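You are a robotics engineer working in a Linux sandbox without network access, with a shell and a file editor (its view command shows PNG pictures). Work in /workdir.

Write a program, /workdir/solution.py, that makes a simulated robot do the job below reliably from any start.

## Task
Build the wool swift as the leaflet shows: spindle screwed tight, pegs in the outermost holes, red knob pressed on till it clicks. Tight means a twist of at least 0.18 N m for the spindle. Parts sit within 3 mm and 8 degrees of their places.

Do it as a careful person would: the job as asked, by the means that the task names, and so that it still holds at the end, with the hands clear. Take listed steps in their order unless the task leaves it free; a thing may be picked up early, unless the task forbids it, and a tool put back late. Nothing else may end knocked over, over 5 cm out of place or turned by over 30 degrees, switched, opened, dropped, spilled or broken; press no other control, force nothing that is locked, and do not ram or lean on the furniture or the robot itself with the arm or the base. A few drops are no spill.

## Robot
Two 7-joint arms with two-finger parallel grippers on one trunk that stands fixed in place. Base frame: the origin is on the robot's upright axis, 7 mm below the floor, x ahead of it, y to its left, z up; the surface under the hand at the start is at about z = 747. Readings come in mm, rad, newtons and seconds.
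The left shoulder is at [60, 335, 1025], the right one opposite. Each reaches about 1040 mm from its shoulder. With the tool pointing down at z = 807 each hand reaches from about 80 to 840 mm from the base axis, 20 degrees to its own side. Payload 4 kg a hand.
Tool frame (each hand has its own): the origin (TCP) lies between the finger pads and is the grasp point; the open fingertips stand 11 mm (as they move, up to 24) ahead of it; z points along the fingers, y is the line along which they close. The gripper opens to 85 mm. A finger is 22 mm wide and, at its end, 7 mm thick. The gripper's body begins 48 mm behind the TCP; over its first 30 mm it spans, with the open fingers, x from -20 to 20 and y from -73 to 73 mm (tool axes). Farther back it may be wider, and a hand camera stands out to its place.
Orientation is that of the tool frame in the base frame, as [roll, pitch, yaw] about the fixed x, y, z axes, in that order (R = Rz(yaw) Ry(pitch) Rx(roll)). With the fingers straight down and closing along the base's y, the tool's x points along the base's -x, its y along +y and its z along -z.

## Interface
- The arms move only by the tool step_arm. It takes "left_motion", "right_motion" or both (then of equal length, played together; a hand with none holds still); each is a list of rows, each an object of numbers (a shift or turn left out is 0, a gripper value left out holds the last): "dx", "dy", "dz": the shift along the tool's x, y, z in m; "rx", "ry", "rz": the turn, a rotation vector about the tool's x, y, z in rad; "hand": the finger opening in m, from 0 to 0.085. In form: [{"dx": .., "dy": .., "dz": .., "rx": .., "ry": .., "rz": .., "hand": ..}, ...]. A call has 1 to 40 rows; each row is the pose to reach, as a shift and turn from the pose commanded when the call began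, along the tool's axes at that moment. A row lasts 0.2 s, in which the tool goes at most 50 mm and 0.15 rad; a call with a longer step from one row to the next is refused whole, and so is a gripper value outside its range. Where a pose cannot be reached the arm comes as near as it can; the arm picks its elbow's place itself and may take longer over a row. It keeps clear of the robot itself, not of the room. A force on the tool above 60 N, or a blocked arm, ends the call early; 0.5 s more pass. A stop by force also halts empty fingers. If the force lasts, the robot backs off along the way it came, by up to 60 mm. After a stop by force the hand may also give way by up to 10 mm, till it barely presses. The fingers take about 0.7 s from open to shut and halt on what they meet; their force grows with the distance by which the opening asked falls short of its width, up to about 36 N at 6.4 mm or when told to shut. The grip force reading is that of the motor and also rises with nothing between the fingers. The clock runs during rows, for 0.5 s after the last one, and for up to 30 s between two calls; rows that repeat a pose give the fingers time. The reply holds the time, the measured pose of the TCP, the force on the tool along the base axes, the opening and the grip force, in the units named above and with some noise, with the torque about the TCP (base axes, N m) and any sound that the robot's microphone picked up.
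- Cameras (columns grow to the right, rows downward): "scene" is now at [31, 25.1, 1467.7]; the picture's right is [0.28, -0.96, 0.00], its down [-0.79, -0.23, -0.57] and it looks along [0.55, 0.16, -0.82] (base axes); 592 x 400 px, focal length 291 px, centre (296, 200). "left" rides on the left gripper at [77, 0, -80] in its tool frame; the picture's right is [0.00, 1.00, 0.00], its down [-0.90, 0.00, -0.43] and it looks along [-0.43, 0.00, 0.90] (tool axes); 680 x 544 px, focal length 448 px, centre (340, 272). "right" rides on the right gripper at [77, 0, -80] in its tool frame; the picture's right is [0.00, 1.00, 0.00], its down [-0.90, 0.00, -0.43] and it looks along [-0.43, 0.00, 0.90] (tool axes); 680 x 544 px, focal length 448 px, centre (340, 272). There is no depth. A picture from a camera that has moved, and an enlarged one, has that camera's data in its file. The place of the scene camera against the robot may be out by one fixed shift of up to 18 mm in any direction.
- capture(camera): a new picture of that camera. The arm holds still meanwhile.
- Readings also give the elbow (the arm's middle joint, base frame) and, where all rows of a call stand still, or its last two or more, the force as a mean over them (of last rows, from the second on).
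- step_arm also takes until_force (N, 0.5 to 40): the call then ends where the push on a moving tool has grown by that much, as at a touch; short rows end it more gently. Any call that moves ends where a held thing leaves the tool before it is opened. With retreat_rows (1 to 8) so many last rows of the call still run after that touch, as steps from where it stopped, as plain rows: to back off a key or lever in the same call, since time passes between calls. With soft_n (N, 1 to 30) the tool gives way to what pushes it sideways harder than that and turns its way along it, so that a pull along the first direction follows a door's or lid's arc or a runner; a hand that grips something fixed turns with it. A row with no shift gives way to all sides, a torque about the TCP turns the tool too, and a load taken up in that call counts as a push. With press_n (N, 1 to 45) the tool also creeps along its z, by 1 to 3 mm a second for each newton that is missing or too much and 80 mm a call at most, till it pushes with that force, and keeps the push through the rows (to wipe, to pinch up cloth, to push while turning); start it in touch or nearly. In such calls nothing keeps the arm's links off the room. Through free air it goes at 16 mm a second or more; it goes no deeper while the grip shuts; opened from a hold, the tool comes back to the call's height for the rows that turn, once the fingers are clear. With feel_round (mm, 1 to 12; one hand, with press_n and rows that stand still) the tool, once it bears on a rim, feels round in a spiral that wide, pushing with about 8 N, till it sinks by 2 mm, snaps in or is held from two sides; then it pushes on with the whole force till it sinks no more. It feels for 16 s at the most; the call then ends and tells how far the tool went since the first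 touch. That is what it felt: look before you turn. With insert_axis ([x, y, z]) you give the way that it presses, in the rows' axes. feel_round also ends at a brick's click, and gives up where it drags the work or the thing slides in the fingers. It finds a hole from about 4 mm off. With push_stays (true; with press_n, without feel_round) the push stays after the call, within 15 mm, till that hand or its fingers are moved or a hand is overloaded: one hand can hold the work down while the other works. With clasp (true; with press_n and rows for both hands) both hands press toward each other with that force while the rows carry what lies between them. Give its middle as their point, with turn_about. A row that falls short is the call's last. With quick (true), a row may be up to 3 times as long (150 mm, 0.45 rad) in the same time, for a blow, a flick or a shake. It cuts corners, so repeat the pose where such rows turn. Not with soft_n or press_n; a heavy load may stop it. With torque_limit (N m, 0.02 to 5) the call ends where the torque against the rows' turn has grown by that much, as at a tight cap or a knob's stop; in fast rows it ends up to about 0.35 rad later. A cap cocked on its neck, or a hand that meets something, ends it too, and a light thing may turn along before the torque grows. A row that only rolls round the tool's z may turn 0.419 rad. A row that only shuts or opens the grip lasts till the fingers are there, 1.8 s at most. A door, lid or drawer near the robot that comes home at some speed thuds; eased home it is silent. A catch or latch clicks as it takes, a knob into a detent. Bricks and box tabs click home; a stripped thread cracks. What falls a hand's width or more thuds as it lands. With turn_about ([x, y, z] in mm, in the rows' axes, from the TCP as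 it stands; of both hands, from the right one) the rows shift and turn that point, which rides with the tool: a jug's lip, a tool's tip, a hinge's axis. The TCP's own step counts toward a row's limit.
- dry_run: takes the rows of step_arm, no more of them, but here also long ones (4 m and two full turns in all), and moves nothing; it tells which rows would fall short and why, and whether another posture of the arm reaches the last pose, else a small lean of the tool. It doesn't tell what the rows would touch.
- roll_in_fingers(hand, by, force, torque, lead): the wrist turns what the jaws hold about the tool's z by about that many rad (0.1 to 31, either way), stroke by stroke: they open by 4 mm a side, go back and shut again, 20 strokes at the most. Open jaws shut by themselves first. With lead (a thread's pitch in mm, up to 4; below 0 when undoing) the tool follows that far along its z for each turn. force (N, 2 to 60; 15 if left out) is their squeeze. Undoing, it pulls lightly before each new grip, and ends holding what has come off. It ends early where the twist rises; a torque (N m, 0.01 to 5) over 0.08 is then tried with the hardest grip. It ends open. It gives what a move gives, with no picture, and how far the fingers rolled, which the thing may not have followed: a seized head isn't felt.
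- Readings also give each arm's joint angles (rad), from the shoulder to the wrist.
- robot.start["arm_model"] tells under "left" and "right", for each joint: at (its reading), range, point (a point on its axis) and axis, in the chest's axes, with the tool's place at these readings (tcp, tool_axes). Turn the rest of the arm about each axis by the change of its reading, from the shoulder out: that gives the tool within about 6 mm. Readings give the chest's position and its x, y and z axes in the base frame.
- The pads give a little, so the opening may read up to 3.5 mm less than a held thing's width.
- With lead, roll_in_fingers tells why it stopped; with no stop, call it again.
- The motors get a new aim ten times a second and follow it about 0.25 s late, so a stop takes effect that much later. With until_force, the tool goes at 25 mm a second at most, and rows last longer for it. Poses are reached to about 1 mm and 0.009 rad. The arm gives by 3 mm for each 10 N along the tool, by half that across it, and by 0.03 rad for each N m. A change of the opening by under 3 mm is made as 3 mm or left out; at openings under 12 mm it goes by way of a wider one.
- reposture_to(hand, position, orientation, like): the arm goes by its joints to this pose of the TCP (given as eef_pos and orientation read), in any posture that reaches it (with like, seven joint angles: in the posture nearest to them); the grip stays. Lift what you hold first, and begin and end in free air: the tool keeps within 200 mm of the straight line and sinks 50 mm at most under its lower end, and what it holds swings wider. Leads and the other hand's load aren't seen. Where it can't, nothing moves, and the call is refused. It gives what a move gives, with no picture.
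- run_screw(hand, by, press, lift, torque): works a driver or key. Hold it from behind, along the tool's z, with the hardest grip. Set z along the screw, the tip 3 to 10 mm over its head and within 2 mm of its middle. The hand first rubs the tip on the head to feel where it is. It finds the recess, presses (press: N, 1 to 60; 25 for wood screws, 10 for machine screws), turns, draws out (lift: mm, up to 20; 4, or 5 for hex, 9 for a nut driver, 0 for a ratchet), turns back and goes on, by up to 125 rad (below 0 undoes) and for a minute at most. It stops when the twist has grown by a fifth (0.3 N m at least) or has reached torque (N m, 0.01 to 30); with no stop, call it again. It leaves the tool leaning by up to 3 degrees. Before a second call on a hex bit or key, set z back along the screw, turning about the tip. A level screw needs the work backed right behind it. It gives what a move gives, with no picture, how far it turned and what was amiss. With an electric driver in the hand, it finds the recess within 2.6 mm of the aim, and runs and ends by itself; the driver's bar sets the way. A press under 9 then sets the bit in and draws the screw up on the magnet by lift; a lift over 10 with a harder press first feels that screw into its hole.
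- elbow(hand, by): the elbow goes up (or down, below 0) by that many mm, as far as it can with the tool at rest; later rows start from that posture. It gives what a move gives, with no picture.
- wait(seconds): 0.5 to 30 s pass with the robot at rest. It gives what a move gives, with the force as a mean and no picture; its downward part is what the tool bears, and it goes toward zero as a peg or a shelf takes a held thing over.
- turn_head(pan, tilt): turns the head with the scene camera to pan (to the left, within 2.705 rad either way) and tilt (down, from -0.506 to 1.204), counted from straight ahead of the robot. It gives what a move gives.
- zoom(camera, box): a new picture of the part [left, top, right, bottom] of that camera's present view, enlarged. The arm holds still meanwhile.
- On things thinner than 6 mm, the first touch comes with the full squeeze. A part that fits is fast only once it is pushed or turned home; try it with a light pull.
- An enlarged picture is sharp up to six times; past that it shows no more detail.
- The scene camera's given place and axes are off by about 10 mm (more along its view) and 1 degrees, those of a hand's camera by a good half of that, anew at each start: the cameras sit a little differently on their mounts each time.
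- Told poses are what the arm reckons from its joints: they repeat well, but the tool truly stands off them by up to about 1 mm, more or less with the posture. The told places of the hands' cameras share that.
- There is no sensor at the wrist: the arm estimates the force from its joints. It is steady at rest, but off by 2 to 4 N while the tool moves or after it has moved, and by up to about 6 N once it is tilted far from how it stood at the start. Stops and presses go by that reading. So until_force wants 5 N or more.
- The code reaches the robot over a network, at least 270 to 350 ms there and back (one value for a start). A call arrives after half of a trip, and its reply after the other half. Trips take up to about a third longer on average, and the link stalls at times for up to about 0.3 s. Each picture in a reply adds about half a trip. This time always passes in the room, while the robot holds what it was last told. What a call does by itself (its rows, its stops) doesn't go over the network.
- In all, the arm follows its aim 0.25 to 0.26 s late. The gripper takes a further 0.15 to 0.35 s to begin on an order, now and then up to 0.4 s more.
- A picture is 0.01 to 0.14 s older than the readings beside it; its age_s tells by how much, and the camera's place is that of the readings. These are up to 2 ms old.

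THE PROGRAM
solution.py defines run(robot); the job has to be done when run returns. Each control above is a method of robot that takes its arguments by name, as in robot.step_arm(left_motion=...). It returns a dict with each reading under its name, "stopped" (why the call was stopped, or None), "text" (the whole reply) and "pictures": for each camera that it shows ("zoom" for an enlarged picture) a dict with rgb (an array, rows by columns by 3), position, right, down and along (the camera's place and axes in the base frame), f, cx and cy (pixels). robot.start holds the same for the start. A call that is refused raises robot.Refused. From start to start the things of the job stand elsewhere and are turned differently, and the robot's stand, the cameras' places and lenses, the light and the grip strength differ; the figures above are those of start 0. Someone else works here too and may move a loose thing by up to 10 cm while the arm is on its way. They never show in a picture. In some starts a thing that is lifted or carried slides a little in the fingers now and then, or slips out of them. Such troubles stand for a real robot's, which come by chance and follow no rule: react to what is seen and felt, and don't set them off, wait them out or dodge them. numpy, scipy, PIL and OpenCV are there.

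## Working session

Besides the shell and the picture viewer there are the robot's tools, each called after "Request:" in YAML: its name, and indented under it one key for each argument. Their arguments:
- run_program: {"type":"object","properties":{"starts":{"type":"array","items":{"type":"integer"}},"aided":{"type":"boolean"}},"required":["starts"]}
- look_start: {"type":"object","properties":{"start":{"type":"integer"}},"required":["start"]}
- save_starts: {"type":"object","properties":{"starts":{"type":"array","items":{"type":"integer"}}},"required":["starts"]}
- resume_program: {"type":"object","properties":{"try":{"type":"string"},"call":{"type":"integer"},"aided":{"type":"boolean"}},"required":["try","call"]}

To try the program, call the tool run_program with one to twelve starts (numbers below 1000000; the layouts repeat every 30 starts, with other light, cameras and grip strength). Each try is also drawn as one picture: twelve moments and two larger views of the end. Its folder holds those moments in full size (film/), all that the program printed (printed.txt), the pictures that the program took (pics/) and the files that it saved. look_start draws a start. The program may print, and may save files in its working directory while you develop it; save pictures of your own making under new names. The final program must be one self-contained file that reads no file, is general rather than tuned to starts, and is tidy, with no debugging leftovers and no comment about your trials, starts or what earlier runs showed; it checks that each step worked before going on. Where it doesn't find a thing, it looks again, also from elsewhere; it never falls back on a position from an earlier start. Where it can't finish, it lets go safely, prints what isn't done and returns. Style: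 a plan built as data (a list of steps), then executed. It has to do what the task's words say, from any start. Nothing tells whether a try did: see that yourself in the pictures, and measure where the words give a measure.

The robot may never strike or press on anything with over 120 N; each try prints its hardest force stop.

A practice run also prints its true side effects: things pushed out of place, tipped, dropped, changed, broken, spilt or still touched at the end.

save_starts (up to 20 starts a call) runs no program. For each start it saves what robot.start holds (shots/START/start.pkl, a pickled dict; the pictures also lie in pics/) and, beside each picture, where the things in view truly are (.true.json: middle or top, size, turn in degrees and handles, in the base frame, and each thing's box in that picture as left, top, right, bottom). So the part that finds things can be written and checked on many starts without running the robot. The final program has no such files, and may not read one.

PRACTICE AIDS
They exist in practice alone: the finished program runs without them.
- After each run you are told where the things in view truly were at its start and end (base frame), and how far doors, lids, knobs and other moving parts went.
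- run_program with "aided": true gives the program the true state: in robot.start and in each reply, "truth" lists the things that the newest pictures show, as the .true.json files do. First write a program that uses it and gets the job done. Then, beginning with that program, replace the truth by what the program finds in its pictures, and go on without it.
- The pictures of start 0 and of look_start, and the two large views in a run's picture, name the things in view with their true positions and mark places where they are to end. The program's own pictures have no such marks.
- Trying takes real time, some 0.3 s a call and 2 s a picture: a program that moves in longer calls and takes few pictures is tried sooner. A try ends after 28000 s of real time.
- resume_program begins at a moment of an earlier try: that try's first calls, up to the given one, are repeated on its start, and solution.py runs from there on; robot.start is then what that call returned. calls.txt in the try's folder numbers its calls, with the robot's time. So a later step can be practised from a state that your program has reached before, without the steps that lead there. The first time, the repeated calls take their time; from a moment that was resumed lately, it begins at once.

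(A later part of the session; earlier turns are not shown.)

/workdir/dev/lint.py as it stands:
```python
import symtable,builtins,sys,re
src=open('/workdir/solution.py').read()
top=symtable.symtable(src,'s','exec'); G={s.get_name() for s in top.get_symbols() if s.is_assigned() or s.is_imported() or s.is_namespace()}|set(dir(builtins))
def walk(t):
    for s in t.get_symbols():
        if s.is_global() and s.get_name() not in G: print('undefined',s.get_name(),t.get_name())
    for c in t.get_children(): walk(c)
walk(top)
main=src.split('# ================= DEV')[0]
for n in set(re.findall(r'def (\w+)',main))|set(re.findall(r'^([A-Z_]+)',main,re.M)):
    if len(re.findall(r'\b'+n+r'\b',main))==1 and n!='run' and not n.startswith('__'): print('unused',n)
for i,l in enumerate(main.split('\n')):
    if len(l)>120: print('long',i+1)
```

Request:
run_program:
  starts: [1,10,20,11,24,25]
  aided: true

```text
start 1: the program ran to its end; ended at 1459 s after 563 calls; force stops 0; side effects: none; picture: runs/039_start1/film.png
truly, at the start (base frame, mm): swift base middle [574.0, -30.0, 746.0], turned 165.0 degrees; cross foot middle [679.0, 95.0, 746.0], turned 165.0 degrees; thick washer middle [540.0, -307.0, 761.0], turned 147.0 degrees; swift arm middle [810.0, 211.0, 745.0], turned 5.0 degrees; swift arm middle [673.0, 317.0, 745.0], turned 12.0 degrees; skein peg middle [508.0, -209.0, 799.0], turned 147.0 degrees; skein peg middle [550.0, -236.0, 799.0], turned 147.0 degrees; skein peg middle [592.0, -263.0, 799.0], turned 147.0 degrees; skein peg middle [634.0, -290.0, 799.0], turned 147.0 degrees; spindle middle [740.0, -361.0, 755.0], turned 85.0 degrees; red knob middle [596.0, -343.0, 768.0], turned -123.0 degrees; drilled block middle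 [552.0, -279.0, 750.0], turned -123.0 degrees
truly, at the end (base frame, mm): swift base middle [549.0, 78.0, 746.0], turned -168.0 degrees; cross foot middle [549.0, 78.0, 746.0], turned 104.0 degrees; thick washer middle [549.0, 78.0, 799.0], turned -56.0 degrees; swift arm middle [549.0, 77.0, 812.0], turned -3.0 degrees; swift arm middle [549.0, 77.0, 812.0], turned -93.0 degrees; skein peg middle [508.0, -209.0, 799.0], turned 147.0 degrees; skein peg middle [550.0, -236.0, 799.0], turned 147.0 degrees; skein peg middle [592.0, -263.0, 799.0], turned 147.0 degrees; skein peg middle [634.0, -290.0, 799.0], turned 147.0 degrees; spindle middle [549.0, 78.0, 786.0], turned -159.0 degrees; red knob middle [596.0, -343.0, 768.0], turned -123.0 degrees; drilled block middle [552.0, -279.0, 750.0], turned -123.0 degrees
lay the base where there is room: injected slip
lay the base where there is room: injected slip
screw the spindle in tight: injected slip
screw the spindle in tight: the right hand was stopped: stopped in row 5 (right hand): the held thing left the tool; the commanded pose is now the measured one
put the lower arm on: injected slip
put the lower arm on: the lower arm could not be taken where it lay
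cross the upper arm over it: injected slip
The swift is built.

start 10: the program ran to its end; ended at 373 s after 170 calls; force stops 0; side effects: none; picture: runs/039_start10/film.png
truly, at the start (base frame, mm): swift base middle [565.0, 125.0, 742.0], turned -142.0 degrees; cross foot middle [534.0, 296.0, 742.0], turned 29.0 degrees; thick washer middle [449.0, -172.0, 758.0], turned -155.0 degrees; swift arm middle [461.0, 425.0, 741.0], turned 12.0 degrees; swift arm middle [481.0, 536.0, 741.0], turned 15.0 degrees; skein peg middle [349.0, -147.0, 795.0], turned -155.0 degrees; skein peg middle [394.0, -126.0, 795.0], turned -155.0 degrees; skein peg middle [439.0, -104.0, 795.0], turned -155.0 degrees; skein peg middle [484.0, -83.0, 795.0], turned -155.0 degrees; spindle middle [641.0, -46.0, 752.0], turned -78.0 degrees; red knob middle [510.0, -143.0, 764.0], turned -65.0 degrees; drilled block middle [432.0, -147.0, 746.0], turned -65.0 degrees; leaflet middle [825.0, 154.0, 866.0], turned -81.0 degrees
truly, at the end (base frame, mm): swift base middle [565.0, 125.0, 742.0], turned -142.0 degrees; cross foot middle [534.0, 296.0, 742.0], turned 29.0 degrees; thick washer middle [449.0, -172.0, 758.0], turned -155.0 degrees; swift arm middle [461.0, 425.0, 741.0], turned 12.0 degrees; swift arm middle [481.0, 536.0, 741.0], turned 15.0 degrees; skein peg middle [349.0, -147.0, 795.0], turned -155.0 degrees; skein peg middle [394.0, -126.0, 795.0], turned -155.0 degrees; skein peg middle [439.0, -104.0, 795.0], turned -155.0 degrees; skein peg middle [484.0, -83.0, 795.0], turned -155.0 degrees; spindle middle [641.0, -46.0, 752.0], turned -78.0 degrees; red knob middle [510.0, -143.0, 764.0], turned -65.0 degrees
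shove: there is no way to get at the spindle
shove: there is no way to get at the spindle
shove: there is no way to get at the spindle
shove: there is no way to get at the spindle
shove: there is no way to get at the spindle
Not done: shove; lay the base where there is room; cross the foot over the base; screw the spindle in tight; put the washer on; put the lower arm on; cross the upper arm over it; stand clear

start 20: the program ran to its end; ended at 1186 s after 476 calls; force stops 0; side effects: none; picture: runs/039_start20/film.png
truly, at the start (base frame, mm): swift base middle [319.0, 9.0, 750.0], turned 102.0 degrees; cross foot middle [510.0, 191.0, 750.0], turned 0.0 degrees; thick washer middle [372.0, -359.0, 765.0], turned 154.0 degrees; swift arm middle [576.0, 255.0, 749.0], turned -3.0 degrees; swift arm middle [493.0, 370.0, 749.0], turned -2.0 degrees; skein peg middle [328.0, -266.0, 803.0], turned 154.0 degrees; skein peg middle [373.0, -288.0, 803.0], turned 154.0 degrees; skein peg middle [418.0, -309.0, 803.0], turned 154.0 degrees; skein peg middle [463.0, -331.0, 803.0], turned 154.0 degrees; spindle middle [456.0, -177.0, 759.0], turned -4.0 degrees; red knob middle [432.0, -388.0, 772.0], turned -116.0 degrees; drilled block middle [380.0, -330.0, 754.0], turned -116.0 degrees; wool ball middle [736.0, -597.0, 771.0], turned -134.0 degrees; wool ball middle [783.0, -500.0, 771.0], turned 176.0 degrees
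truly, at the end (base frame, mm): swift base middle [443.0, 45.0, 750.0], turned -17.0 degrees; cross foot middle [443.0, 45.0, 750.0], turned -105.0 degrees; thick washer middle [443.0, 45.0, 803.0], turned -47.0 degrees; swift arm middle [443.0, 45.0, 816.0], turned -137.0 degrees; swift arm middle [443.0, 46.0, 816.0], turned -47.0 degrees; skein peg middle [328.0, -266.0, 803.0], turned 154.0 degrees; skein peg middle [373.0, -288.0, 803.0], turned 154.0 degrees; skein peg middle [418.0, -309.0, 803.0], turned 154.0 degrees; skein peg middle [463.0, -331.0, 803.0], turned 154.0 degrees; spindle middle [443.0, 45.0, 790.0], turned 129.0 degrees; red knob middle [432.0, -388.0, 772.0], turned -116.0 degrees; drilled block middle [380.0, -330.0, 754.0], turned -116.0 degrees; wool ball middle [736.0, -597.0, 771.0], turned -134.0 degrees; wool ball middle [783.0, -500.0, 771.0], turned 176.0 degrees
lay the base where there is room: injected slip
cross the foot over the base: injected slip
cross the foot over the base: the foot is not where it was
screw the spindle in tight: injected slip
put the lower arm on: injected slip
cross the upper arm over it: injected slip
The swift is built.

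start 11: the program ran to its end; ended at 1376 s after 520 calls; force stops 0; side effects: none; picture: runs/039_start11/film.png
truly, at the start (base frame, mm): swift base middle [569.0, 11.0, 751.0], turned 158.0 degrees; cross foot middle [565.0, 136.0, 751.0], turned -177.0 degrees; thick washer middle [655.0, -320.0, 767.0], turned -175.0 degrees; swift arm middle [629.0, 290.0, 750.0], turned -2.0 degrees; swift arm middle [703.0, 367.0, 750.0], turned 0.0 degrees; skein peg middle [570.0, -262.0, 804.0], turned -175.0 degrees; skein peg middle [620.0, -258.0, 804.0], turned -175.0 degrees; skein peg middle [670.0, -254.0, 804.0], turned -175.0 degrees; skein peg middle [720.0, -250.0, 804.0], turned -175.0 degrees; spindle middle [454.0, -393.0, 761.0], turned -163.0 degrees; red knob middle [722.0, -315.0, 773.0], turned -85.0 degrees; drilled block middle [648.0, -291.0, 755.0], turned -85.0 degrees
truly, at the end (base frame, mm): swift base middle [469.0, 18.0, 751.0], turned 170.0 degrees; cross foot middle [469.0, 18.0, 751.0], turned 81.0 degrees; thick washer middle [470.0, 18.0, 804.0], turned -70.0 degrees; swift arm middle [470.0, 18.0, 817.0], turned -116.0 degrees; swift arm middle [469.0, 18.0, 817.0], turned 154.0 degrees; skein peg middle [570.0, -262.0, 804.0], turned -175.0 degrees; skein peg middle [620.0, -258.0, 804.0], turned -175.0 degrees; skein peg middle [670.0, -254.0, 804.0], turned -175.0 degrees; skein peg middle [720.0, -250.0, 804.0], turned -175.0 degrees; spindle middle [469.0, 18.0, 792.0], turned 111.0 degrees; red knob middle [722.0, -315.0, 773.0], turned -85.0 degrees; drilled block middle [648.0, -291.0, 755.0], turned -85.0 degrees
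lay the base where there is room: the base is not where it was
cross the foot over the base: injected slip
screw the spindle in tight: injected slip
screw the spindle in tight: the foot is not where it was
put the lower arm on: injected slip
cross the upper arm over it: injected slip
cross the upper arm over it: the upper arm is not where it was
cross the upper arm over it: the upper arm is not where it was
The swift is built.

start 24: the program ran to its end; ended at 870 s after 381 calls; force stops 0; side effects: none; picture: runs/039_start24/film.png
truly, at the start (base frame, mm): swift base middle [562.0, 56.0, 755.0], turned 80.0 degrees; cross foot middle [574.0, 259.0, 755.0], turned -15.0 degrees; thick washer middle [592.0, -269.0, 771.0], turned 169.0 degrees; swift arm middle [574.0, 350.0, 754.0], turned -6.0 degrees; swift arm middle [645.0, 454.0, 754.0], turned 1.0 degrees; skein peg middle [526.0, -189.0, 808.0], turned 169.0 degrees; skein peg middle [575.0, -199.0, 808.0], turned 169.0 degrees; skein peg middle [624.0, -209.0, 808.0], turned 169.0 degrees; skein peg middle [673.0, -219.0, 808.0], turned 169.0 degrees; spindle middle [372.0, -139.0, 765.0], turned 160.0 degrees; red knob middle [658.0, -282.0, 777.0], turned -101.0 degrees; drilled block middle [593.0, -238.0, 759.0], turned -101.0 degrees
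truly, at the end (base frame, mm): swift base middle [455.0, 89.0, 755.0], turned 150.0 degrees; cross foot middle [456.0, 89.0, 755.0], turned -120.0 degrees; thick washer middle [592.0, -269.0, 771.0], turned 169.0 degrees; swift arm middle [574.0, 350.0, 754.0], turned -6.0 degrees; swift arm middle [645.0, 454.0, 754.0], turned 1.0 degrees; skein peg middle [526.0, -189.0, 808.0], turned 169.0 degrees; skein peg middle [575.0, -199.0, 808.0], turned 169.0 degrees; skein peg middle [624.0, -209.0, 808.0], turned 169.0 degrees; skein peg middle [673.0, -219.0, 808.0], turned 169.0 degrees; spindle middle [449.0, -492.0, 765.0], turned 2.0 degrees; red knob middle [658.0, -282.0, 777.0], turned -101.0 degrees; drilled block middle [593.0, -238.0, 759.0], turned -101.0 degrees; wool ball middle [806.0, -488.0, 776.0], turned -134.0 degrees
lay the base where there is room: injected slip
cross the foot over the base: injected slip
screw the spindle in tight: injected slip
screw the spindle in tight: the left fingers did not close on the part
screw the spindle in tight: reposture_to was refused: it found no way there; nothing moved
screw the spindle in tight: reposture_to was refused: it found no way there; nothing moved
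screw the spindle in tight: reposture_to was refused: it found no way there; nothing moved
Not done: screw the spindle in tight; put the washer on; put the lower arm on; cross the upper arm over it; stand clear

start 25: the program ran to its end; ended at 1209 s after 463 calls; force stops 0; side effects: none; picture: runs/039_start25/film.png
truly, at the start (base frame, mm): swift base middle [531.0, 4.0, 745.0], turned -22.0 degrees; cross foot middle [533.0, 134.0, 745.0], turned -166.0 degrees; thick washer middle [558.0, -318.0, 761.0], turned -179.0 degrees; swift arm middle [659.0, 265.0, 744.0], turned -1.0 degrees; swift arm middle [685.0, 340.0, 744.0], turned 3.0 degrees; skein peg middle [477.0, -255.0, 798.0], turned -179.0 degrees; skein peg middle [527.0, -253.0, 798.0], turned -179.0 degrees; skein peg middle [577.0, -252.0, 798.0], turned -179.0 degrees; skein peg middle [626.0, -251.0, 798.0], turned -179.0 degrees; spindle middle [506.0, -152.0, 755.0], turned 2.0 degrees; red knob middle [625.0, -316.0, 767.0], turned -89.0 degrees; drilled block middle [552.0, -288.0, 749.0], turned -89.0 degrees; leaflet middle [827.0, -15.0, 869.0], turned -82.0 degrees
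truly, at the end (base frame, mm): swift base middle [455.0, 29.0, 745.0], turned -18.0 degrees; cross foot middle [455.0, 29.0, 745.0], turned 73.0 degrees; thick washer middle [455.0, 29.0, 799.0], turned -48.0 degrees; swift arm middle [455.0, 29.0, 811.0], turned -63.0 degrees; swift arm middle [455.0, 29.0, 811.0], turned 28.0 degrees; skein peg middle [477.0, -255.0, 798.0], turned -179.0 degrees; skein peg middle [527.0, -253.0, 798.0], turned -179.0 degrees; skein peg middle [577.0, -252.0, 798.0], turned -179.0 degrees; skein peg middle [626.0, -251.0, 798.0], turned -179.0 degrees; spindle middle [455.0, 29.0, 786.0], turned -100.0 degrees; red knob middle [625.0, -316.0, 767.0], turned -89.0 degrees; drilled block middle [552.0, -288.0, 749.0], turned -89.0 degrees; wool ball middle [830.0, -561.0, 766.0], turned -132.0 degrees
lay the base where there is room: injected slip
lay the base where there is room: injected slip
screw the spindle in tight: injected slip
put the lower arm on: injected slip
cross the upper arm over it: injected slip
The swift is built.
```

```bash
cd /workdir && ls && wc -l src/*.py && cat dev/mk.sh && cat dev/suffix.py && ls runs 2>/dev/null | tail -20
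```

```text
dev
pics
runs
shots
solution.py
src
start0
tmp
  152 src/a_geometry.py
  114 src/b_parts.py
  328 src/c_vision.py
  217 src/d_hand.py
  263 src/e_bench.py
  258 src/f_handling.py
  426 src/g_build.py
 1758 total
#!/bin/sh
cd /workdir; cat src/*.py dev/suffix.py > solution.py; [ -n "$1" ] && echo "del PLAN[$1:-1]" >> solution.py; python -c "import solution" && python dev/lint.py; wc -l solution.py


# ================= DEV ONLY =================
import pickle as _pk, time as _tm, traceback as _tb, os as _os
np.set_printoptions(precision=1, suppress=True, linewidth=200)
_S = dict(n=0, t=0, k=0)
_LOG = None
def _log(*a):
    global _LOG
    _LOG = _LOG or open('trace.txt', 'w')
    print('%d %.0f' % (_S['n'], _S['t']), *a, file=_LOG, flush=True)
def _ps(p): return '%s h%.1f t%.1f' % (p.p, p.heading, min(p.tilt, 180 - p.tilt))
class _Robot:
    def __init__(s, r): s.r = r; s.start = r.start; s.Refused = r.Refused
    def __getattr__(s, name):
        def f(**kw):
            _S['n'] += 1
            rep = getattr(s.r, name)(**kw)
            _S['t'] = rep.get('time', _S['t'])
            if 'truth' in rep and name in ('capture', 'zoom'): _S['truth'] = rep['truth']
            side = 'left' if 'left_motion' in kw or kw.get('hand') == 'left' else 'right'
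            if name in ('capture', 'zoom'): _S['pic'] = _S.get('pic', -1) + 1; return rep
            print(_S['n'], name, side[0], *np.round(np.degrees(rep[side + '_joint angles'])).astype(int), '|', *np.round(rep[side + '_eef_pos']).astype(int), '|', *np.round(rep[side + '_elbow']).astype(int), file=open('joints.txt', 'a'))
            ex = [l[:260] for l in rep['text'].split('\n') if not l.startswith(('time', 'left_', 'right_', 'chest', 'head', 'left joints', 'right joints'))]
            ex = [l.replace('the force on the tool changed by as much as was asked', 'touch') for l in ex]
            o = {k: v for k, v in kw.items() if 'motion' not in k and k != 'insert_axis'}
            m = kw.get(side + '_motion', [{}])
            if o or ex or m[0].get('hand') == 0: _log('   ', name[:4], side[0], rep[side + '_eef_pos'], 'F', rep[side + '_ft_force'], 'g', rep[side + '_finger_gap'], o or '', ex or '')
            return rep
        return f
_fit0 = fit
def fit(shape, guess, view, slack, covers=(), frame=None, reach=12):
    m = _fit0(shape, guess, view, slack, covers, frame, reach)
    _S.setdefault('all', []).append(m)
    _S.setdefault('first', (guess, slack, covers, frame))
    if m.support >= _S.get('best', (Match(),))[0].support: _S['best'] = m, covers
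    return m
def _wrap(cls, name, before=None, after=None):
    f = getattr(cls, name)
    def g(self, *a, **k):
        b = before(self, *a, **k) if before else None
        r = f(self, *a, **k)
        if after: after(self, b, r, *a, **k)
        return r
    setattr(cls, name, g)
def _draw(view, shape, m, covers, name):
    im = cv2.resize(np.clip((view.image ** (2 / 3))[..., ::-1], 0, 255).astype(np.uint8), None, fx=1.5, fy=1.5)
    p, n, r = outline(shape, m.pose, view, covers)
    if len(p):
        o, c = find_edges(view, p, n, r, shape.tint, 2)
        for q, ok in zip(view.project(p), (abs(o) < 1.6) & (c > .25)):
            cv2.circle(im, tuple(np.round(((q + .5) * 1.5 - .5) * 8).astype(int)), 10, (0, 255, 0) if ok else (255, 0, 255), -1, cv2.LINE_AA, 3)
    cv2.imwrite('fit_%03d_%s.jpg' % (_S['n'], name.replace(' ', '')), im, [cv2.IMWRITE_JPEG_QUALITY, 80])
def _b_check(self, part, *a, **k): _S['all'] = []; _S.pop('best', None); _S.pop('first', None); return part.pose, part.place
def _a_check(self, b, r, part, view, *a, **k):
    m, cov = _S['best']; m = min(_S['all'], key=lambda x: norm(x.pose.p - part.pose.p)) if r else m; held = part.carrier in self.hands
    fr = part.carrier.pose if held else Pose()
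    tr = ''
    T = [t for t in _S.get('truth', []) if norm(np.array(t['centre']) - m.pose @ part.shape.middle) < 30 and part.name.rstrip(' 1234').split()[-1] in t['name']]
    if T: tr = 'ERR %s' % min((m.pose @ part.shape.middle - t['centre'] for t in T), key=norm)
    _log('  see', part.name, 'HELD' if held else '', 'ok' if r else 'FAIL', '%.2f' % m.support, _ps(m.pose), 'd', (m.pose.p - b[0].p) @ fr.R, np.degrees(turn_vector(m.pose.R @ b[0].R.T)) @ fr.R, tr)
    g, sl, cv, f0 = _S['first']; pp = lambda p: p and (p.R, p.p); cc = lambda cs: [(pp(c.pose), c.boxes, c.depth) for c in cs]
    _pk.dump(dict(n=_S['n'], step=_S.get('title'), pic=_S['pic'], name=part.name, crossed=part.shape is not KIT[part.name], held=held, eye=pp(view.eye), tint=view.table_tint, vcov=cc(view.covers), guess=pp(g), slack=sl,
                  covers=cc(cv), frame=pp(f0), truth=T, pose=pp(m.pose), support=m.support, carrier=getattr(part.carrier, 'name', None), tool=pp(view.covers[0].pose)), open('checks.pkl', 'ab'))
    if m.support < 0.8: _draw(view, part.shape, m, cov, part.name)
_wrap(Bench, 'check', _b_check, _a_check)
_wrap(Bench, 'examine', None, lambda s, b, r, part, point, *a, **k: _log(' examine', part.name, point, r, _ps(part.pose) if r else '', _true(part)))
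_wrap(Handler, 'pick', lambda s, part, *a: _log(' pick', part.name), lambda s, b, r, part, *a: _log(' picked', r.side, _ps(r.pose), 'twist %.0f/%.0f' % (r.twist, r.posture(r.pose)[2])))
def _true(part):
    T = [t for t in _S.get('truth', []) if part.name.rstrip(' 1234').split()[-1] in t['name']]
    t = min(T, key=lambda t: norm(part.middle - t['centre']), default=None) if part.place else None
    return 'ERR %s yaw %.0f tilt %.0f' % (part.middle - t['centre'], t['yaw'], t['tilt']) if t else ''
_wrap(Builder, 'insert', lambda s, hand, *a: _log(' insert', hand.load.name), lambda s, b, r, hand, *a: _log(' inserted', _ps(hand.pose), np.array(s.misfit(hand.load)[:2])))
_wrap(Builder, 'measure', None, lambda s, b, r, part, *a: _log(' MEASURE', part.name, np.array(s.misfit(part)[:2])))
_wrap(Builder, 'choose_site', None, lambda s, b, r: _log(' site', _ps(r[0]), [p.name for p in r[1]], 'table %.1f' % s.table.height, [len(h.mounts) for h in s.hands], s.head_error.p))
_wrap(Hand, 'lower', None, lambda s, b, r, *a, **k: _log('   short %.1f' % r))
_carry0 = carry_out
def _state(b):
    return dict(parts={k: (p.place and (p.place.R, p.place.p), getattr(p.carrier, 'name', None) or getattr(p.carrier, 'side', None)) for k, p in b.parts.items()},
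                table=b.table and b.table.__dict__, head=(b.head_error.R, b.head_error.p), hands=[(h.mounts, h.table_tints, h.is_shut) for h in b.hands],
                poses=[(h.pose.R, h.pose.p, h.twist, h.gap) for h in b.hands])
def carry_out(builder, title, step, *arguments):
    _log('STEP', title, 'cpu %.0f' % _tm.process_time())
    _S['k'] += 1; _S['title'] = title
    if _S['k'] in (2,): _pk.dump(_state(builder), open('state%d.pkl' % _S['k'], 'wb'))
    def st(*a):
        try: return step(*a)
        except Trouble as e: _log('TROUBLE', e); _pk.dump(_state(builder), open('trouble%d.pkl' % _S['n'], 'wb')); raise
    if step is Builder.survey: Builder.survey = st
    return _carry0(builder, title, st, *arguments)
FAULTS = []
_play0 = Hand.play
def _play(self, start, poses, **options):
    F = self.load and _S['faults'].get(self.load.name)
    if F and not options:
        F[1] -= len(poses)
        if F[1] < 0:
            del _S['faults'][F[0]]; _play0(self, start, poses[:max(1, len(poses) + F[1])])
            _log('FAULT drop', F[0], _ps(self.load.pose))
            self.call("step_arm", **{f"{self.side}_motion": [{"hand": (self.gap + 14) / 1000}] * 4 + [{"hand": 0, "dz": -0.04 * (self.load.shape is PEG)}]})
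            raise Trouble('injected slip')
    return _play0(self, start, poses, **options)
Hand.play = _play
_run0 = run
def run(robot):
    rng = np.random.default_rng(int(robot.start['left_eef_pos'][0] * 10 + robot.start['pictures']['scene']['rgb'].mean()))
    _S['faults'] = {n: [n, rng.integers(4, 30)] for n in FAULTS}
    try: _run0(_Robot(robot))
    except Exception: _log(_tb.format_exc()); print('CRASH', _tb.format_exc()[-100:])
    _log('END cpu %.0f' % _tm.process_time())
036_start57
036_start58
037_start16
037_start19
037_start21
037_start27
037_start28
037_start7
038_start1
038_start19
038_start2
038_start27
038_start28
038_start7
039_start1
039_start10
039_start11
039_start20
039_start24
039_start25
```

```bash
cd /workdir && cat src/a_geometry.py src/b_parts.py src/d_hand.py
```

```text
"""Builds the wool swift in the leaflet's order. Lengths are in mm, angles in degrees."""
import copy
import itertools
import random
import re
from collections import deque
from contextlib import contextmanager, suppress
from dataclasses import dataclass

import cv2
import numpy as np
from scipy import ndimage
from scipy.spatial import KDTree
from scipy.spatial.transform import Rotation

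# ---------------------------------------------------------------- geometry

UP = np.array([0.0, 0.0, 1.0])


class Trouble(Exception):
    """Something did not go as planned; the step may be tried again."""


class NoWay(Trouble):
    """No pose or path within reach and clear of everything was found."""


class Stuck(Trouble):
    """An arm could not follow its path."""


class Pose:
    """A rigid placement: axes R and origin p."""

    def __init__(self, R=None, p=(0, 0, 0)):
        self.R = np.eye(3) if R is None else np.asarray(R, float)
        self.p = np.asarray(p, float)

    def __matmul__(self, other):
        if isinstance(other, Pose):
            return Pose(self.R @ other.R, self.R @ other.p + self.p)
        return np.asarray(other, float) @ self.R.T + self.p

    x = property(lambda self: self.R[:, 0])
    y = property(lambda self: self.R[:, 1])
    z = property(lambda self: self.R[:, 2])
    inv = property(lambda self: Pose(self.R.T, -self.R.T @ self.p))
    heading = property(lambda self: bearing(self.x))
    tilt = property(lambda self: angle_between(self.z, UP))

    def shifted(self, by):
        return Pose(self.R, self.p + by)

    def raised(self, by):
        return self.shifted(by * UP)

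    def advanced(self, by):
        return self.shifted(by * self.z)

    def spun(self, angle):
        return self @ level((0, 0, 0), angle)

    def nudged(self, change):
        """Shifted (mm) and turned (rad) by six numbers, in its own axes."""
        return self @ Pose(turn(change[3:]), change[:3])


def turn(vector):
    return cv2.Rodrigues(np.array(vector, float))[0]


def turn_vector(R):
    return Rotation.from_matrix(R).as_rotvec()


def norm(v):
    return np.linalg.norm(v, axis=-1)


def unit(v):
    return v / np.maximum(norm(v), 1e-9)[..., None]


def towards(heading):
    a = np.radians(heading)
    return np.stack([np.cos(a), np.sin(a), 0 * a], -1)


def bearing(v):
    return np.degrees(np.arctan2(v[1], v[0]))


def wrap(angle, period=360):
    return (angle + period / 2) % period - period / 2


def angle_between(a, b):
    return np.degrees(np.arccos(np.clip(unit(a) @ unit(b), -1, 1)))


def swing(a, b):
    """The least turn that takes direction a to direction b, as a vector."""
    return unit(np.cross(a, b)) * np.radians(angle_between(a, b))


def level(p, heading=0.0):
    return Pose(turn(UP * np.radians(heading)), p)


def pointing_down(p, heading, lean=0.0):
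    """A tool pose with the camera's side towards heading; a positive lean raises the camera."""
    return level(p, heading) @ Pose(np.diag([1.0, -1, -1]) @ turn([0, np.radians(lean), 0]))


def blend(a, b, step, laps=0):
    """Poses on the straight way from a to b, at most a step apart, with so many extra turns about their z."""
    tip = swing(a.z, b.z)
    rest = a.R.T @ turn(tip).T @ b.R
    roll = np.arctan2(rest[1, 0], rest[0, 0]) + 2 * np.pi * laps
    count = int(max(norm(b.p - a.p) / step, np.hypot(norm(tip), roll) / np.clip(step / 300, 0.05, 0.13))) + 1
    return [Pose(turn(tip * s) @ a.R @ turn(UP * roll * s), a.p + s * (b.p - a.p))
            for s in np.arange(1, count + 1) / count]


def box_distance(points, boxes):
    """Signed distance of each point to the nearest of the boxes, given as (low, high) corners."""
    out = np.maximum(boxes[:, 0] - points[:, None], points[:, None] - boxes[:, 1])
    return (norm(np.maximum(out, 0)) + np.minimum(out.max(-1), 0)).min(1)


def box_corners(boxes):
    return boxes[:, list(itertools.product((0, 1), repeat=3)), (0, 1, 2)].reshape(-1, 3)


@dataclass
class Cover:
    """Boxes that hide what is behind them; with an endless depth, also what is in front of them."""
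    pose: Pose
    boxes: np.ndarray
    depth: float = 0.995

    def hides(self, eye, points):
        eye = self.pose.inv @ eye
        ray = (self.pose.inv @ points - eye + 1e-9)[:, None]
        a, b = (self.boxes[:, 0] - eye) / ray, (self.boxes[:, 1] - eye) / ray
        enter, leave = np.minimum(a, b).max(-1), np.maximum(a, b).min(-1)
        return ((enter < leave) & (enter > 0) & (enter < self.depth)).any(1)


def grown(boxes, by):
    return boxes + np.array([[-by], [by]])


# ---------------------------------------------------------------- the kit

# Redness, yellowness and brightness beside the table's, then how far each of them strays.
DARK_WOOD = np.array([[0.45, 0.28, -0.65], [0.16, 0.35, 1.2]])
LIGHT_WOOD = np.array([[0.27, 0.27, -0.28], [0.08, 0.15, 0.8]])
BLOCK_WOOD = np.array([[0.41, 0.38, -0.55], [0.14, 0.25, 1.2]])
PEG_WOOD = np.array([[0.38, 0.12, -1.25], [0.22, 0.20, 0.4]])
WHITE = np.array([[0.04, 0.00, 0.15], [0.06, 0.10, 0.3]])
RED = np.array([[1.10, -0.06, -0.80], [0.33, 0.25, 1.0]])
BLACK = np.array([[0.02, -0.05, -1.40], [0.20, 0.30, 0.4]])
BARE_TABLE = np.array([[-0.01, 0.00, -0.10], [0.04, 0.09, 0.8]])
HOLE_STRAY = np.array([0.15, 0.25, 0.3])
TINT_AXES = np.array([[1, -1, 0], [0, 1, -1], [1 / 3, 1 / 3, 1 / 3]]).T

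OUTER_HOLE = 210.0
ANY_HEADING = range(0, 360, 15)
QUARTERS = np.arange(0, 360, 90)


@dataclass(eq=False)
class Shape:
    """A part's form, with its origin under its middle and z up as it is fitted."""
    pieces: list                # convex pieces, each as its corners
    tint: np.ndarray
    rims: list = ()             # the rims of its holes
    faint: list = ()            # more pieces, too faint to look for
    is_round: bool = False
    notch_up: bool = None
    rests: tuple = (0,)         # the rolls about its x in which it may lie on the table, the usual one first
    pinch: tuple = None         # the height and width where a round one is gripped, and how far the fingertips pass

    def __post_init__(self):
        pieces = [*self.pieces, *self.faint]
        self.corners = np.vstack(pieces)
        self.boxes = np.array([(piece.min(0), piece.max(0)) for piece in pieces])
        self.size = np.ptp(self.corners, axis=0)
        self.middle = UP * self.size[2] / 2
        if self.is_round:
            self.skin = np.vstack([np.vstack(spaced(*np.split(piece[::2], 2))) for piece in pieces])
        else:
            self.skin = np.array([p for box in self.boxes for p in itertools.product(*map(spaced, *box))])

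    def width(self, grip):
        """How wide it is between the fingers of a tool that stands so in its frame."""
        return self.pinch[1] if self.is_round else abs(grip.y) @ self.size

    def resting(self, roll):
        """The pose in which it lies, rolled so far about its x, with its middle over the origin."""
        pose = Pose(turn([np.radians(roll), 0, 0])) @ Pose(p=-self.middle)
        return pose.raised(-(pose @ self.corners)[:, 2].min())


def spaced(a, b):
    return np.linspace(a, b, int(np.max(abs(b - a)) / 10) + 2)


def ring(z, radius, x=0.0):
    return radius * towards(np.arange(32) * 360 / 32) + (x, 0, z)


def turned(*profile):
    """The pieces of a lathe-turned form, given by (height, radius) pairs."""
    return [np.vstack([ring(*a), ring(*b)]) for a, b in itertools.pairwise(profile) if b[0] > a[0]]


def slab(x0, x1, width, z0, z1):
    return box_corners(np.array([[(x0, -width / 2, z0), (x1, width / 2, z1)]], float))


def bar(length, height, tint, notch_up, bore, peg_holes=()):
    cuts = np.linspace(15.5, length / 2, 4)
    pieces = [slab(side * a, side * b, 30, 0, height) for a, b in itertools.pairwise(cuts) for side in (1, -1)]
    low, high = (0, height / 2) if notch_up else (height / 2, height)
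    rims = [ring(high, bore / 2)] + [ring(height, 4.9, side * x) for x in peg_holes for side in (1, -1)]
    return Shape(pieces + [slab(-15.5, 15.5, 30, low, high)], tint, rims, notch_up=notch_up, rests=(0, 90, 180))


BASE = bar(270, 18, DARK_WOOD, True, 12.0)
FOOT = bar(270, 18, DARK_WOOD, False, 6.8)
LOWER_ARM = bar(460, 16, LIGHT_WOOD, True, 8.5, (130, 170, OUTER_HOLE))
UPPER_ARM = bar(460, 16, LIGHT_WOOD, False, 8.5, (130, 170, OUTER_HOLE))
SPINDLE = Shape(turned((0, 2.8), (13, 2.8), (13, 14.8), (23, 14.8), (26, 13), (31, 18.7), (53, 18.7)), DARK_WOOD,
                faint=turned((53, 4), (89, 4)), is_round=True, rests=(90,), pinch=(43, 38, 10))
WASHER = Shape(turned((0, 21.2), (9, 21.2)), WHITE, [ring(9, 4.25)], is_round=True, pinch=(4.5, 42, 3.5))
KNOB = Shape(turned((0, 11.2), (17, 11.2), (22, 7.3)), RED, [ring(0, 4.2)],
             is_round=True, rests=(0, 90, 180), pinch=(11, 22, 7))
PEG = Shape(turned((0, 3), (2, 4.5), (14, 4.5), (14, 9), (26, 9), (34, 7), (88, 7), (96, 9), (106, 9), (112, 5.5)),
            PEG_WOOD, is_round=True, rests=(90,), pinch=(60, 14, 16))
BLOCK = Shape([slab(-60, 60, 200, 0, 20)], BLOCK_WOOD)

PEGS = [f"peg {k + 1}" for k in range(4)]
KIT = {"lower arm": LOWER_ARM, "upper arm": UPPER_ARM, "base": BASE, "foot": FOOT, "block": BLOCK,
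       "washer": WASHER, "knob": KNOB, **dict.fromkeys(PEGS, PEG), "spindle": SPINDLE}
PLACES_ON_BLOCK = {"washer": (31, 5, 20), "knob": (31, 72, 20),
                   **{name: (-34, y, 6) for name, y in zip(PEGS, (-75, -25, 25, 75))}}


@dataclass(eq=False)
class Part:
    """A part and where it is: on its carrier (a hand or another part), or else in the room."""
    name: str
    shape: Shape
    place: Pose = None
    carrier: object = None

    pose = property(lambda self: self.carrier.pose @ self.place if self.carrier else self.place)
    middle = property(lambda self: self.pose @ self.shape.middle)
    skin = property(lambda self: self.pose @ self.shape.skin)
    held_width = property(lambda self: self.shape.width(self.place.inv))

    def put(self, pose, carrier=None):
        self.place, self.carrier = carrier.pose.inv @ pose if carrier else pose, carrier


# ---------------------------------------------------------------- a hand

ROUGH_TABLE_HEIGHT = 747.0
UPPER_LINK, FORE_LINK, WRIST_LINK = 421.0, 314.0, 309.5
PALM_AND_CAMERA = np.array([[(-40, -42, -150), (40, 42, -68)], [(40, -16, -125), (100, 16, -74)],
                            [(-48, -48, -155), (78, 48, -116)], [(-50, -55, -360), (50, 55, -150)]], float)


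def fingertip(gap):
    """How far the fingertips stand ahead of the tool's origin at this opening."""
    return np.sqrt(57 ** 2 - (gap / 2 - 5.9) ** 2) - 32.7


def finger_boxes(gap):
    y, tip = gap / 2, fingertip(gap)
    one = np.array([[(-11, y, tip - 38), (11, y + 8, tip)],
                    [(-8, y, tip - 38), (8, y + 16, tip - 3)],
                    [(-20, y, tip - 58), (20, y + 31, tip - 36)],
                    [(-20, y, -90), (20, max(y + 31, 62), tip - 56)]])
    return np.vstack([one, np.sort(one * (1, -1, 1), axis=1)])


def hand_boxes(gap):
    return np.vstack([finger_boxes(gap), PALM_AND_CAMERA])


def row(move):
    return dict(zip(("dx", "dy", "dz", "rx", "ry", "rz"), map(float, np.r_[move.p / 1000, turn_vector(move.R)])))


class Hand:
    """One arm with its gripper and camera."""

    def __init__(self, robot, side, sounds):
        self.robot, self.side, self.sign = robot, side, 1 if side == "left" else -1
        self.shoulder = np.array([60.0, 335 * self.sign, 1025])
        self.rest = pointing_down((460, 510 * self.sign, ROUGH_TABLE_HEIGHT + 270), -90 * self.sign)
        self.resting_bones = self.bones(self.rest)
        self.sounds = sounds        # all that the robot has heard
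        self.load = None            # the part it carries
        self.is_shut = False
        self.partner = None         # the other hand
        self.mounts, self.table_tints = [], []
        self.call("wait", seconds=0.5)
        self.view = self.picture()
        self.mount = self.told_mount = self.pose.inv @ self.view.eye

    holds_work = property(lambda self: self.is_shut and not self.load)
    twist = property(lambda self: -self.sign * self.joints[6])
    is_wound_up = property(lambda self: self.joints[1::2].min() < -3 or abs(self.joints[:6:2]).max() > 140)

    def ask(self, control, **arguments):
        try:
            reply = getattr(self.robot, control)(**arguments)
        except self.robot.Refused as refusal:
            raise Trouble(f"{control} was refused: {refusal}")
        self.sounds += re.findall(r"\w+", str(reply.get("heard", "")))
        return reply

    def call(self, control, **arguments):
        reply = self.ask(control, **arguments)
        angles, position, self.gap, joints, self.elbow = (
            reply[f"{self.side}_{name}"] for name in ("orientation", "eef_pos", "finger_gap", "joint angles", "elbow"))
        self.pose = Pose(Rotation.from_euler("xyz", angles).as_matrix(), position)
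        self.joints = np.degrees(joints)
        return reply

    def picture(self):
        return View(self.ask("capture", camera=self.side)["pictures"][self.side])

    def look(self):
        """A new view. The first few with open fingers also tell how the camera really sits on the hand."""
        self.view = self.picture()
        self.pose = self.view.eye @ self.told_mount.inv
        if len(self.table_tints) < 5:
            self.table_tints.append(self.view.greenest_tint())
        self.view.eye, self.view.table_tint = self.pose @ self.mount, np.median(self.table_tints, 0)
        if len(self.mounts) < 7 and self.gap > 84.5:
            match = tool_in_picture(self.view, self.pose)
            if match.support > 0.75:
                error = self.told_mount.inv @ match.pose.inv @ self.view.eye
                self.mounts.append(np.r_[error.p, turn_vector(error.R)])
                self.mount = self.told_mount.nudged(np.median(self.mounts, 0))
        return self.view_from(self.pose)

    def view_from(self, pose):
        """The last picture, with the camera and the fingers where they are at this pose of the tool."""
        view = copy.copy(self.view)
        gap = min(self.gap, self.load.held_width - 1) if self.load else self.gap
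        view.eye, view.covers = pose @ self.mount, [Cover(pose, grown(finger_boxes(gap), 1.5))]
        return view

    def wrist_and_elbow(self, pose):
        """Where they are at this pose of the tool, with the elbow up."""
        wrist = pose.p - WRIST_LINK * pose.z
        stretch, along = norm(wrist - self.shoulder), unit(wrist - self.shoulder)
        share = np.clip((stretch ** 2 + UPPER_LINK ** 2 - FORE_LINK ** 2) / (2 * stretch), -UPPER_LINK, UPPER_LINK)
        upward = unit(UP - along[2] * along)
        return wrist, self.shoulder + share * along + np.sqrt(UPPER_LINK ** 2 - share ** 2) * upward

    def posture(self, pose):
        """The arm's stretch from shoulder to wrist, and the wrist's bend and twist."""
        wrist, elbow = self.wrist_and_elbow(pose)
        return norm(wrist - self.shoulder), angle_between(wrist - elbow, pose.z), bearing((wrist - elbow) @ pose.R)

    def bones(self, pose):
        """Points along the middle of the arm, from the palm to the shoulder."""
        chain = np.array([pose @ (25, 0, -100), *self.wrist_and_elbow(pose), self.shoulder])
        return np.linspace(chain[:-1], chain[1:], 7).reshape(-1, 3)

    def crowding(self, pose, partner_pose=None):
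        """How near the arm comes to the other one, which rests unless it holds the work; 1 is too near."""
        other = self.partner
        bones = other.bones(partner_pose or other.pose) if partner_pose or other.holds_work else other.resting_bones
        return 155 / norm(self.bones(pose)[:, None] - bones).min()

    def cramping(self, pose):
        """How near the wrist comes to the trunk, and the upper arm to upright, where the elbow swings out wildly."""
        wrist, elbow = self.wrist_and_elbow(pose)
        return 165 / norm(wrist[:2]), angle_between(elbow - self.shoulder, (wrist - self.shoulder) * (1, 1, 0)) / 82

    def reaches(self, pose):
        stretch, bend, _ = self.posture(pose)
        return 258 < stretch < 720 and bend < 110 and self.crowding(pose) < 1.05 and max(self.cramping(pose)) < 1.08

    def strain(self, *poses):
        """How awkward the worst of these poses is: about 0 to 3, or infinite when out of reach."""
        shares = np.abs([((stretch - 490) / 220, bend / 105, twist / 145, self.crowding(pose), *self.cramping(pose))
                         for pose in poses for stretch, bend, twist in [self.posture(pose)]]).max(0)
        return np.sum(shares ** 4) if shares.max() < 1 else np.inf

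    def clearance(self, pose, gap, points):
        """How near the hand comes to any of the points, up to 40 mm."""
        local = pose.inv @ points
        near = local[((local > (-90, -115, -400)) & (local < (140, 115, 65))).all(1)]
        return box_distance(near, hand_boxes(gap)).min(initial=40)

    def way(self, a, b, step=40.0):
        """Poses from a to b, turning the way round that the wrist can go."""
        def end_twist(path):
            return abs(np.unwrap([self.twist / 4] + [self.posture(pose)[2] for pose in [a, *path]], period=360)[-1])

        return min((blend(a, b, step, laps) for laps in (0, 1, -1)), key=end_twist)

    def play(self, start, poses, **options):
        return self.call("step_arm", **{f"{self.side}_motion": [row(start.inv @ pose) for pose in poses]}, **options)

    def follow(self, path, **options):
        """Plays the poses, one a row, up to a touch if until_force asks for one; gives the last reply."""
        start, batch = self.pose, 39 if options or self.load else 22
        for k in range(0, len(path), batch):
            poses = path[k:k + batch]
            reply = self.play(start, poses, **options)
            if "out of reach" in reply["text"] or "near the robot" in reply["text"]:
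                self.go_back([start, *poses])
                raise Stuck(f"the {self.side} hand fell short")
            if reply["stopped"] and "as much as was asked" not in reply["stopped"] and "press_n" not in options:
                raise Trouble(f"the {self.side} hand was stopped: {reply['stopped']}")
            if reply["stopped"]:
                break
            start = poses[-1]
        return reply

    def go_back(self, path):
        """Returns to the start of a path along which the hand got stuck."""
        k = np.argmin([norm(pose.p - self.pose.p) + 300 * norm(turn_vector(pose.R.T @ self.pose.R)) for pose in path])
        self.play(self.pose, (blend(self.pose, path[k], 40) + path[k::-1])[:40])

    def move(self, goal, step=40.0):
        self.follow(self.way(self.pose, goal, step) + [goal])

    def raise_elbow(self):
        if norm(self.elbow - self.wrist_and_elbow(self.pose)[1]) > 35:
            self.call("elbow", hand=self.side, by=200)

    def settle(self, goal, within=0.3):
        """Moves to the goal and corrects what is left over."""
        for _ in range(4):
            miss = goal.p - self.pose.p
            if norm(miss[:2]) < within and abs(miss[2]) < 1.5 and norm(turn_vector(goal.R.T @ self.pose.R)) < 0.012:
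                return
            self.move(goal, 15)

    def lower(self, height, force, step, tries=4):
        """Goes straight down to that height or to a touch that proves real; gives how far short it ends."""
        for _ in range(tries):
            before = self.pose.p[2]
            reply = self.follow(self.way(self.pose, self.pose.raised(height - before), step), until_force=force)
            if not reply["stopped"] or self.pose.p[2] > before - 2 or self.pose.p[2] < height + 1:
                break
        return self.pose.p[2] - height

    def press(self, force, seconds, **options):
        """Pushes straight down with that force."""
        down = list(map(float, -self.pose.R[2]))
        self.follow([self.pose] * round(5 * seconds), press_n=force, insert_axis=down, **options)

    @contextmanager
    def standing_firm(self):
        """A hand that holds the work gives way when the other one is stopped by a touch; this brings it back."""
        pose = self.pose
        yield
        if self.holds_work:
            self.call("wait", seconds=0.5)
            self.settle(pose, 1)

    def grip(self, gap):
        if self.is_shut or abs(gap - self.gap) > 3:
            self.call("step_arm", **{f"{self.side}_motion": [{"hand": gap / 1000}]})
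        self.is_shut = gap == 0

    def grasp(self, width):
        self.grip(0)
        if not -4 < self.gap - width < 5:
            raise Trouble(f"the {self.side} fingers did not close on the part")
```

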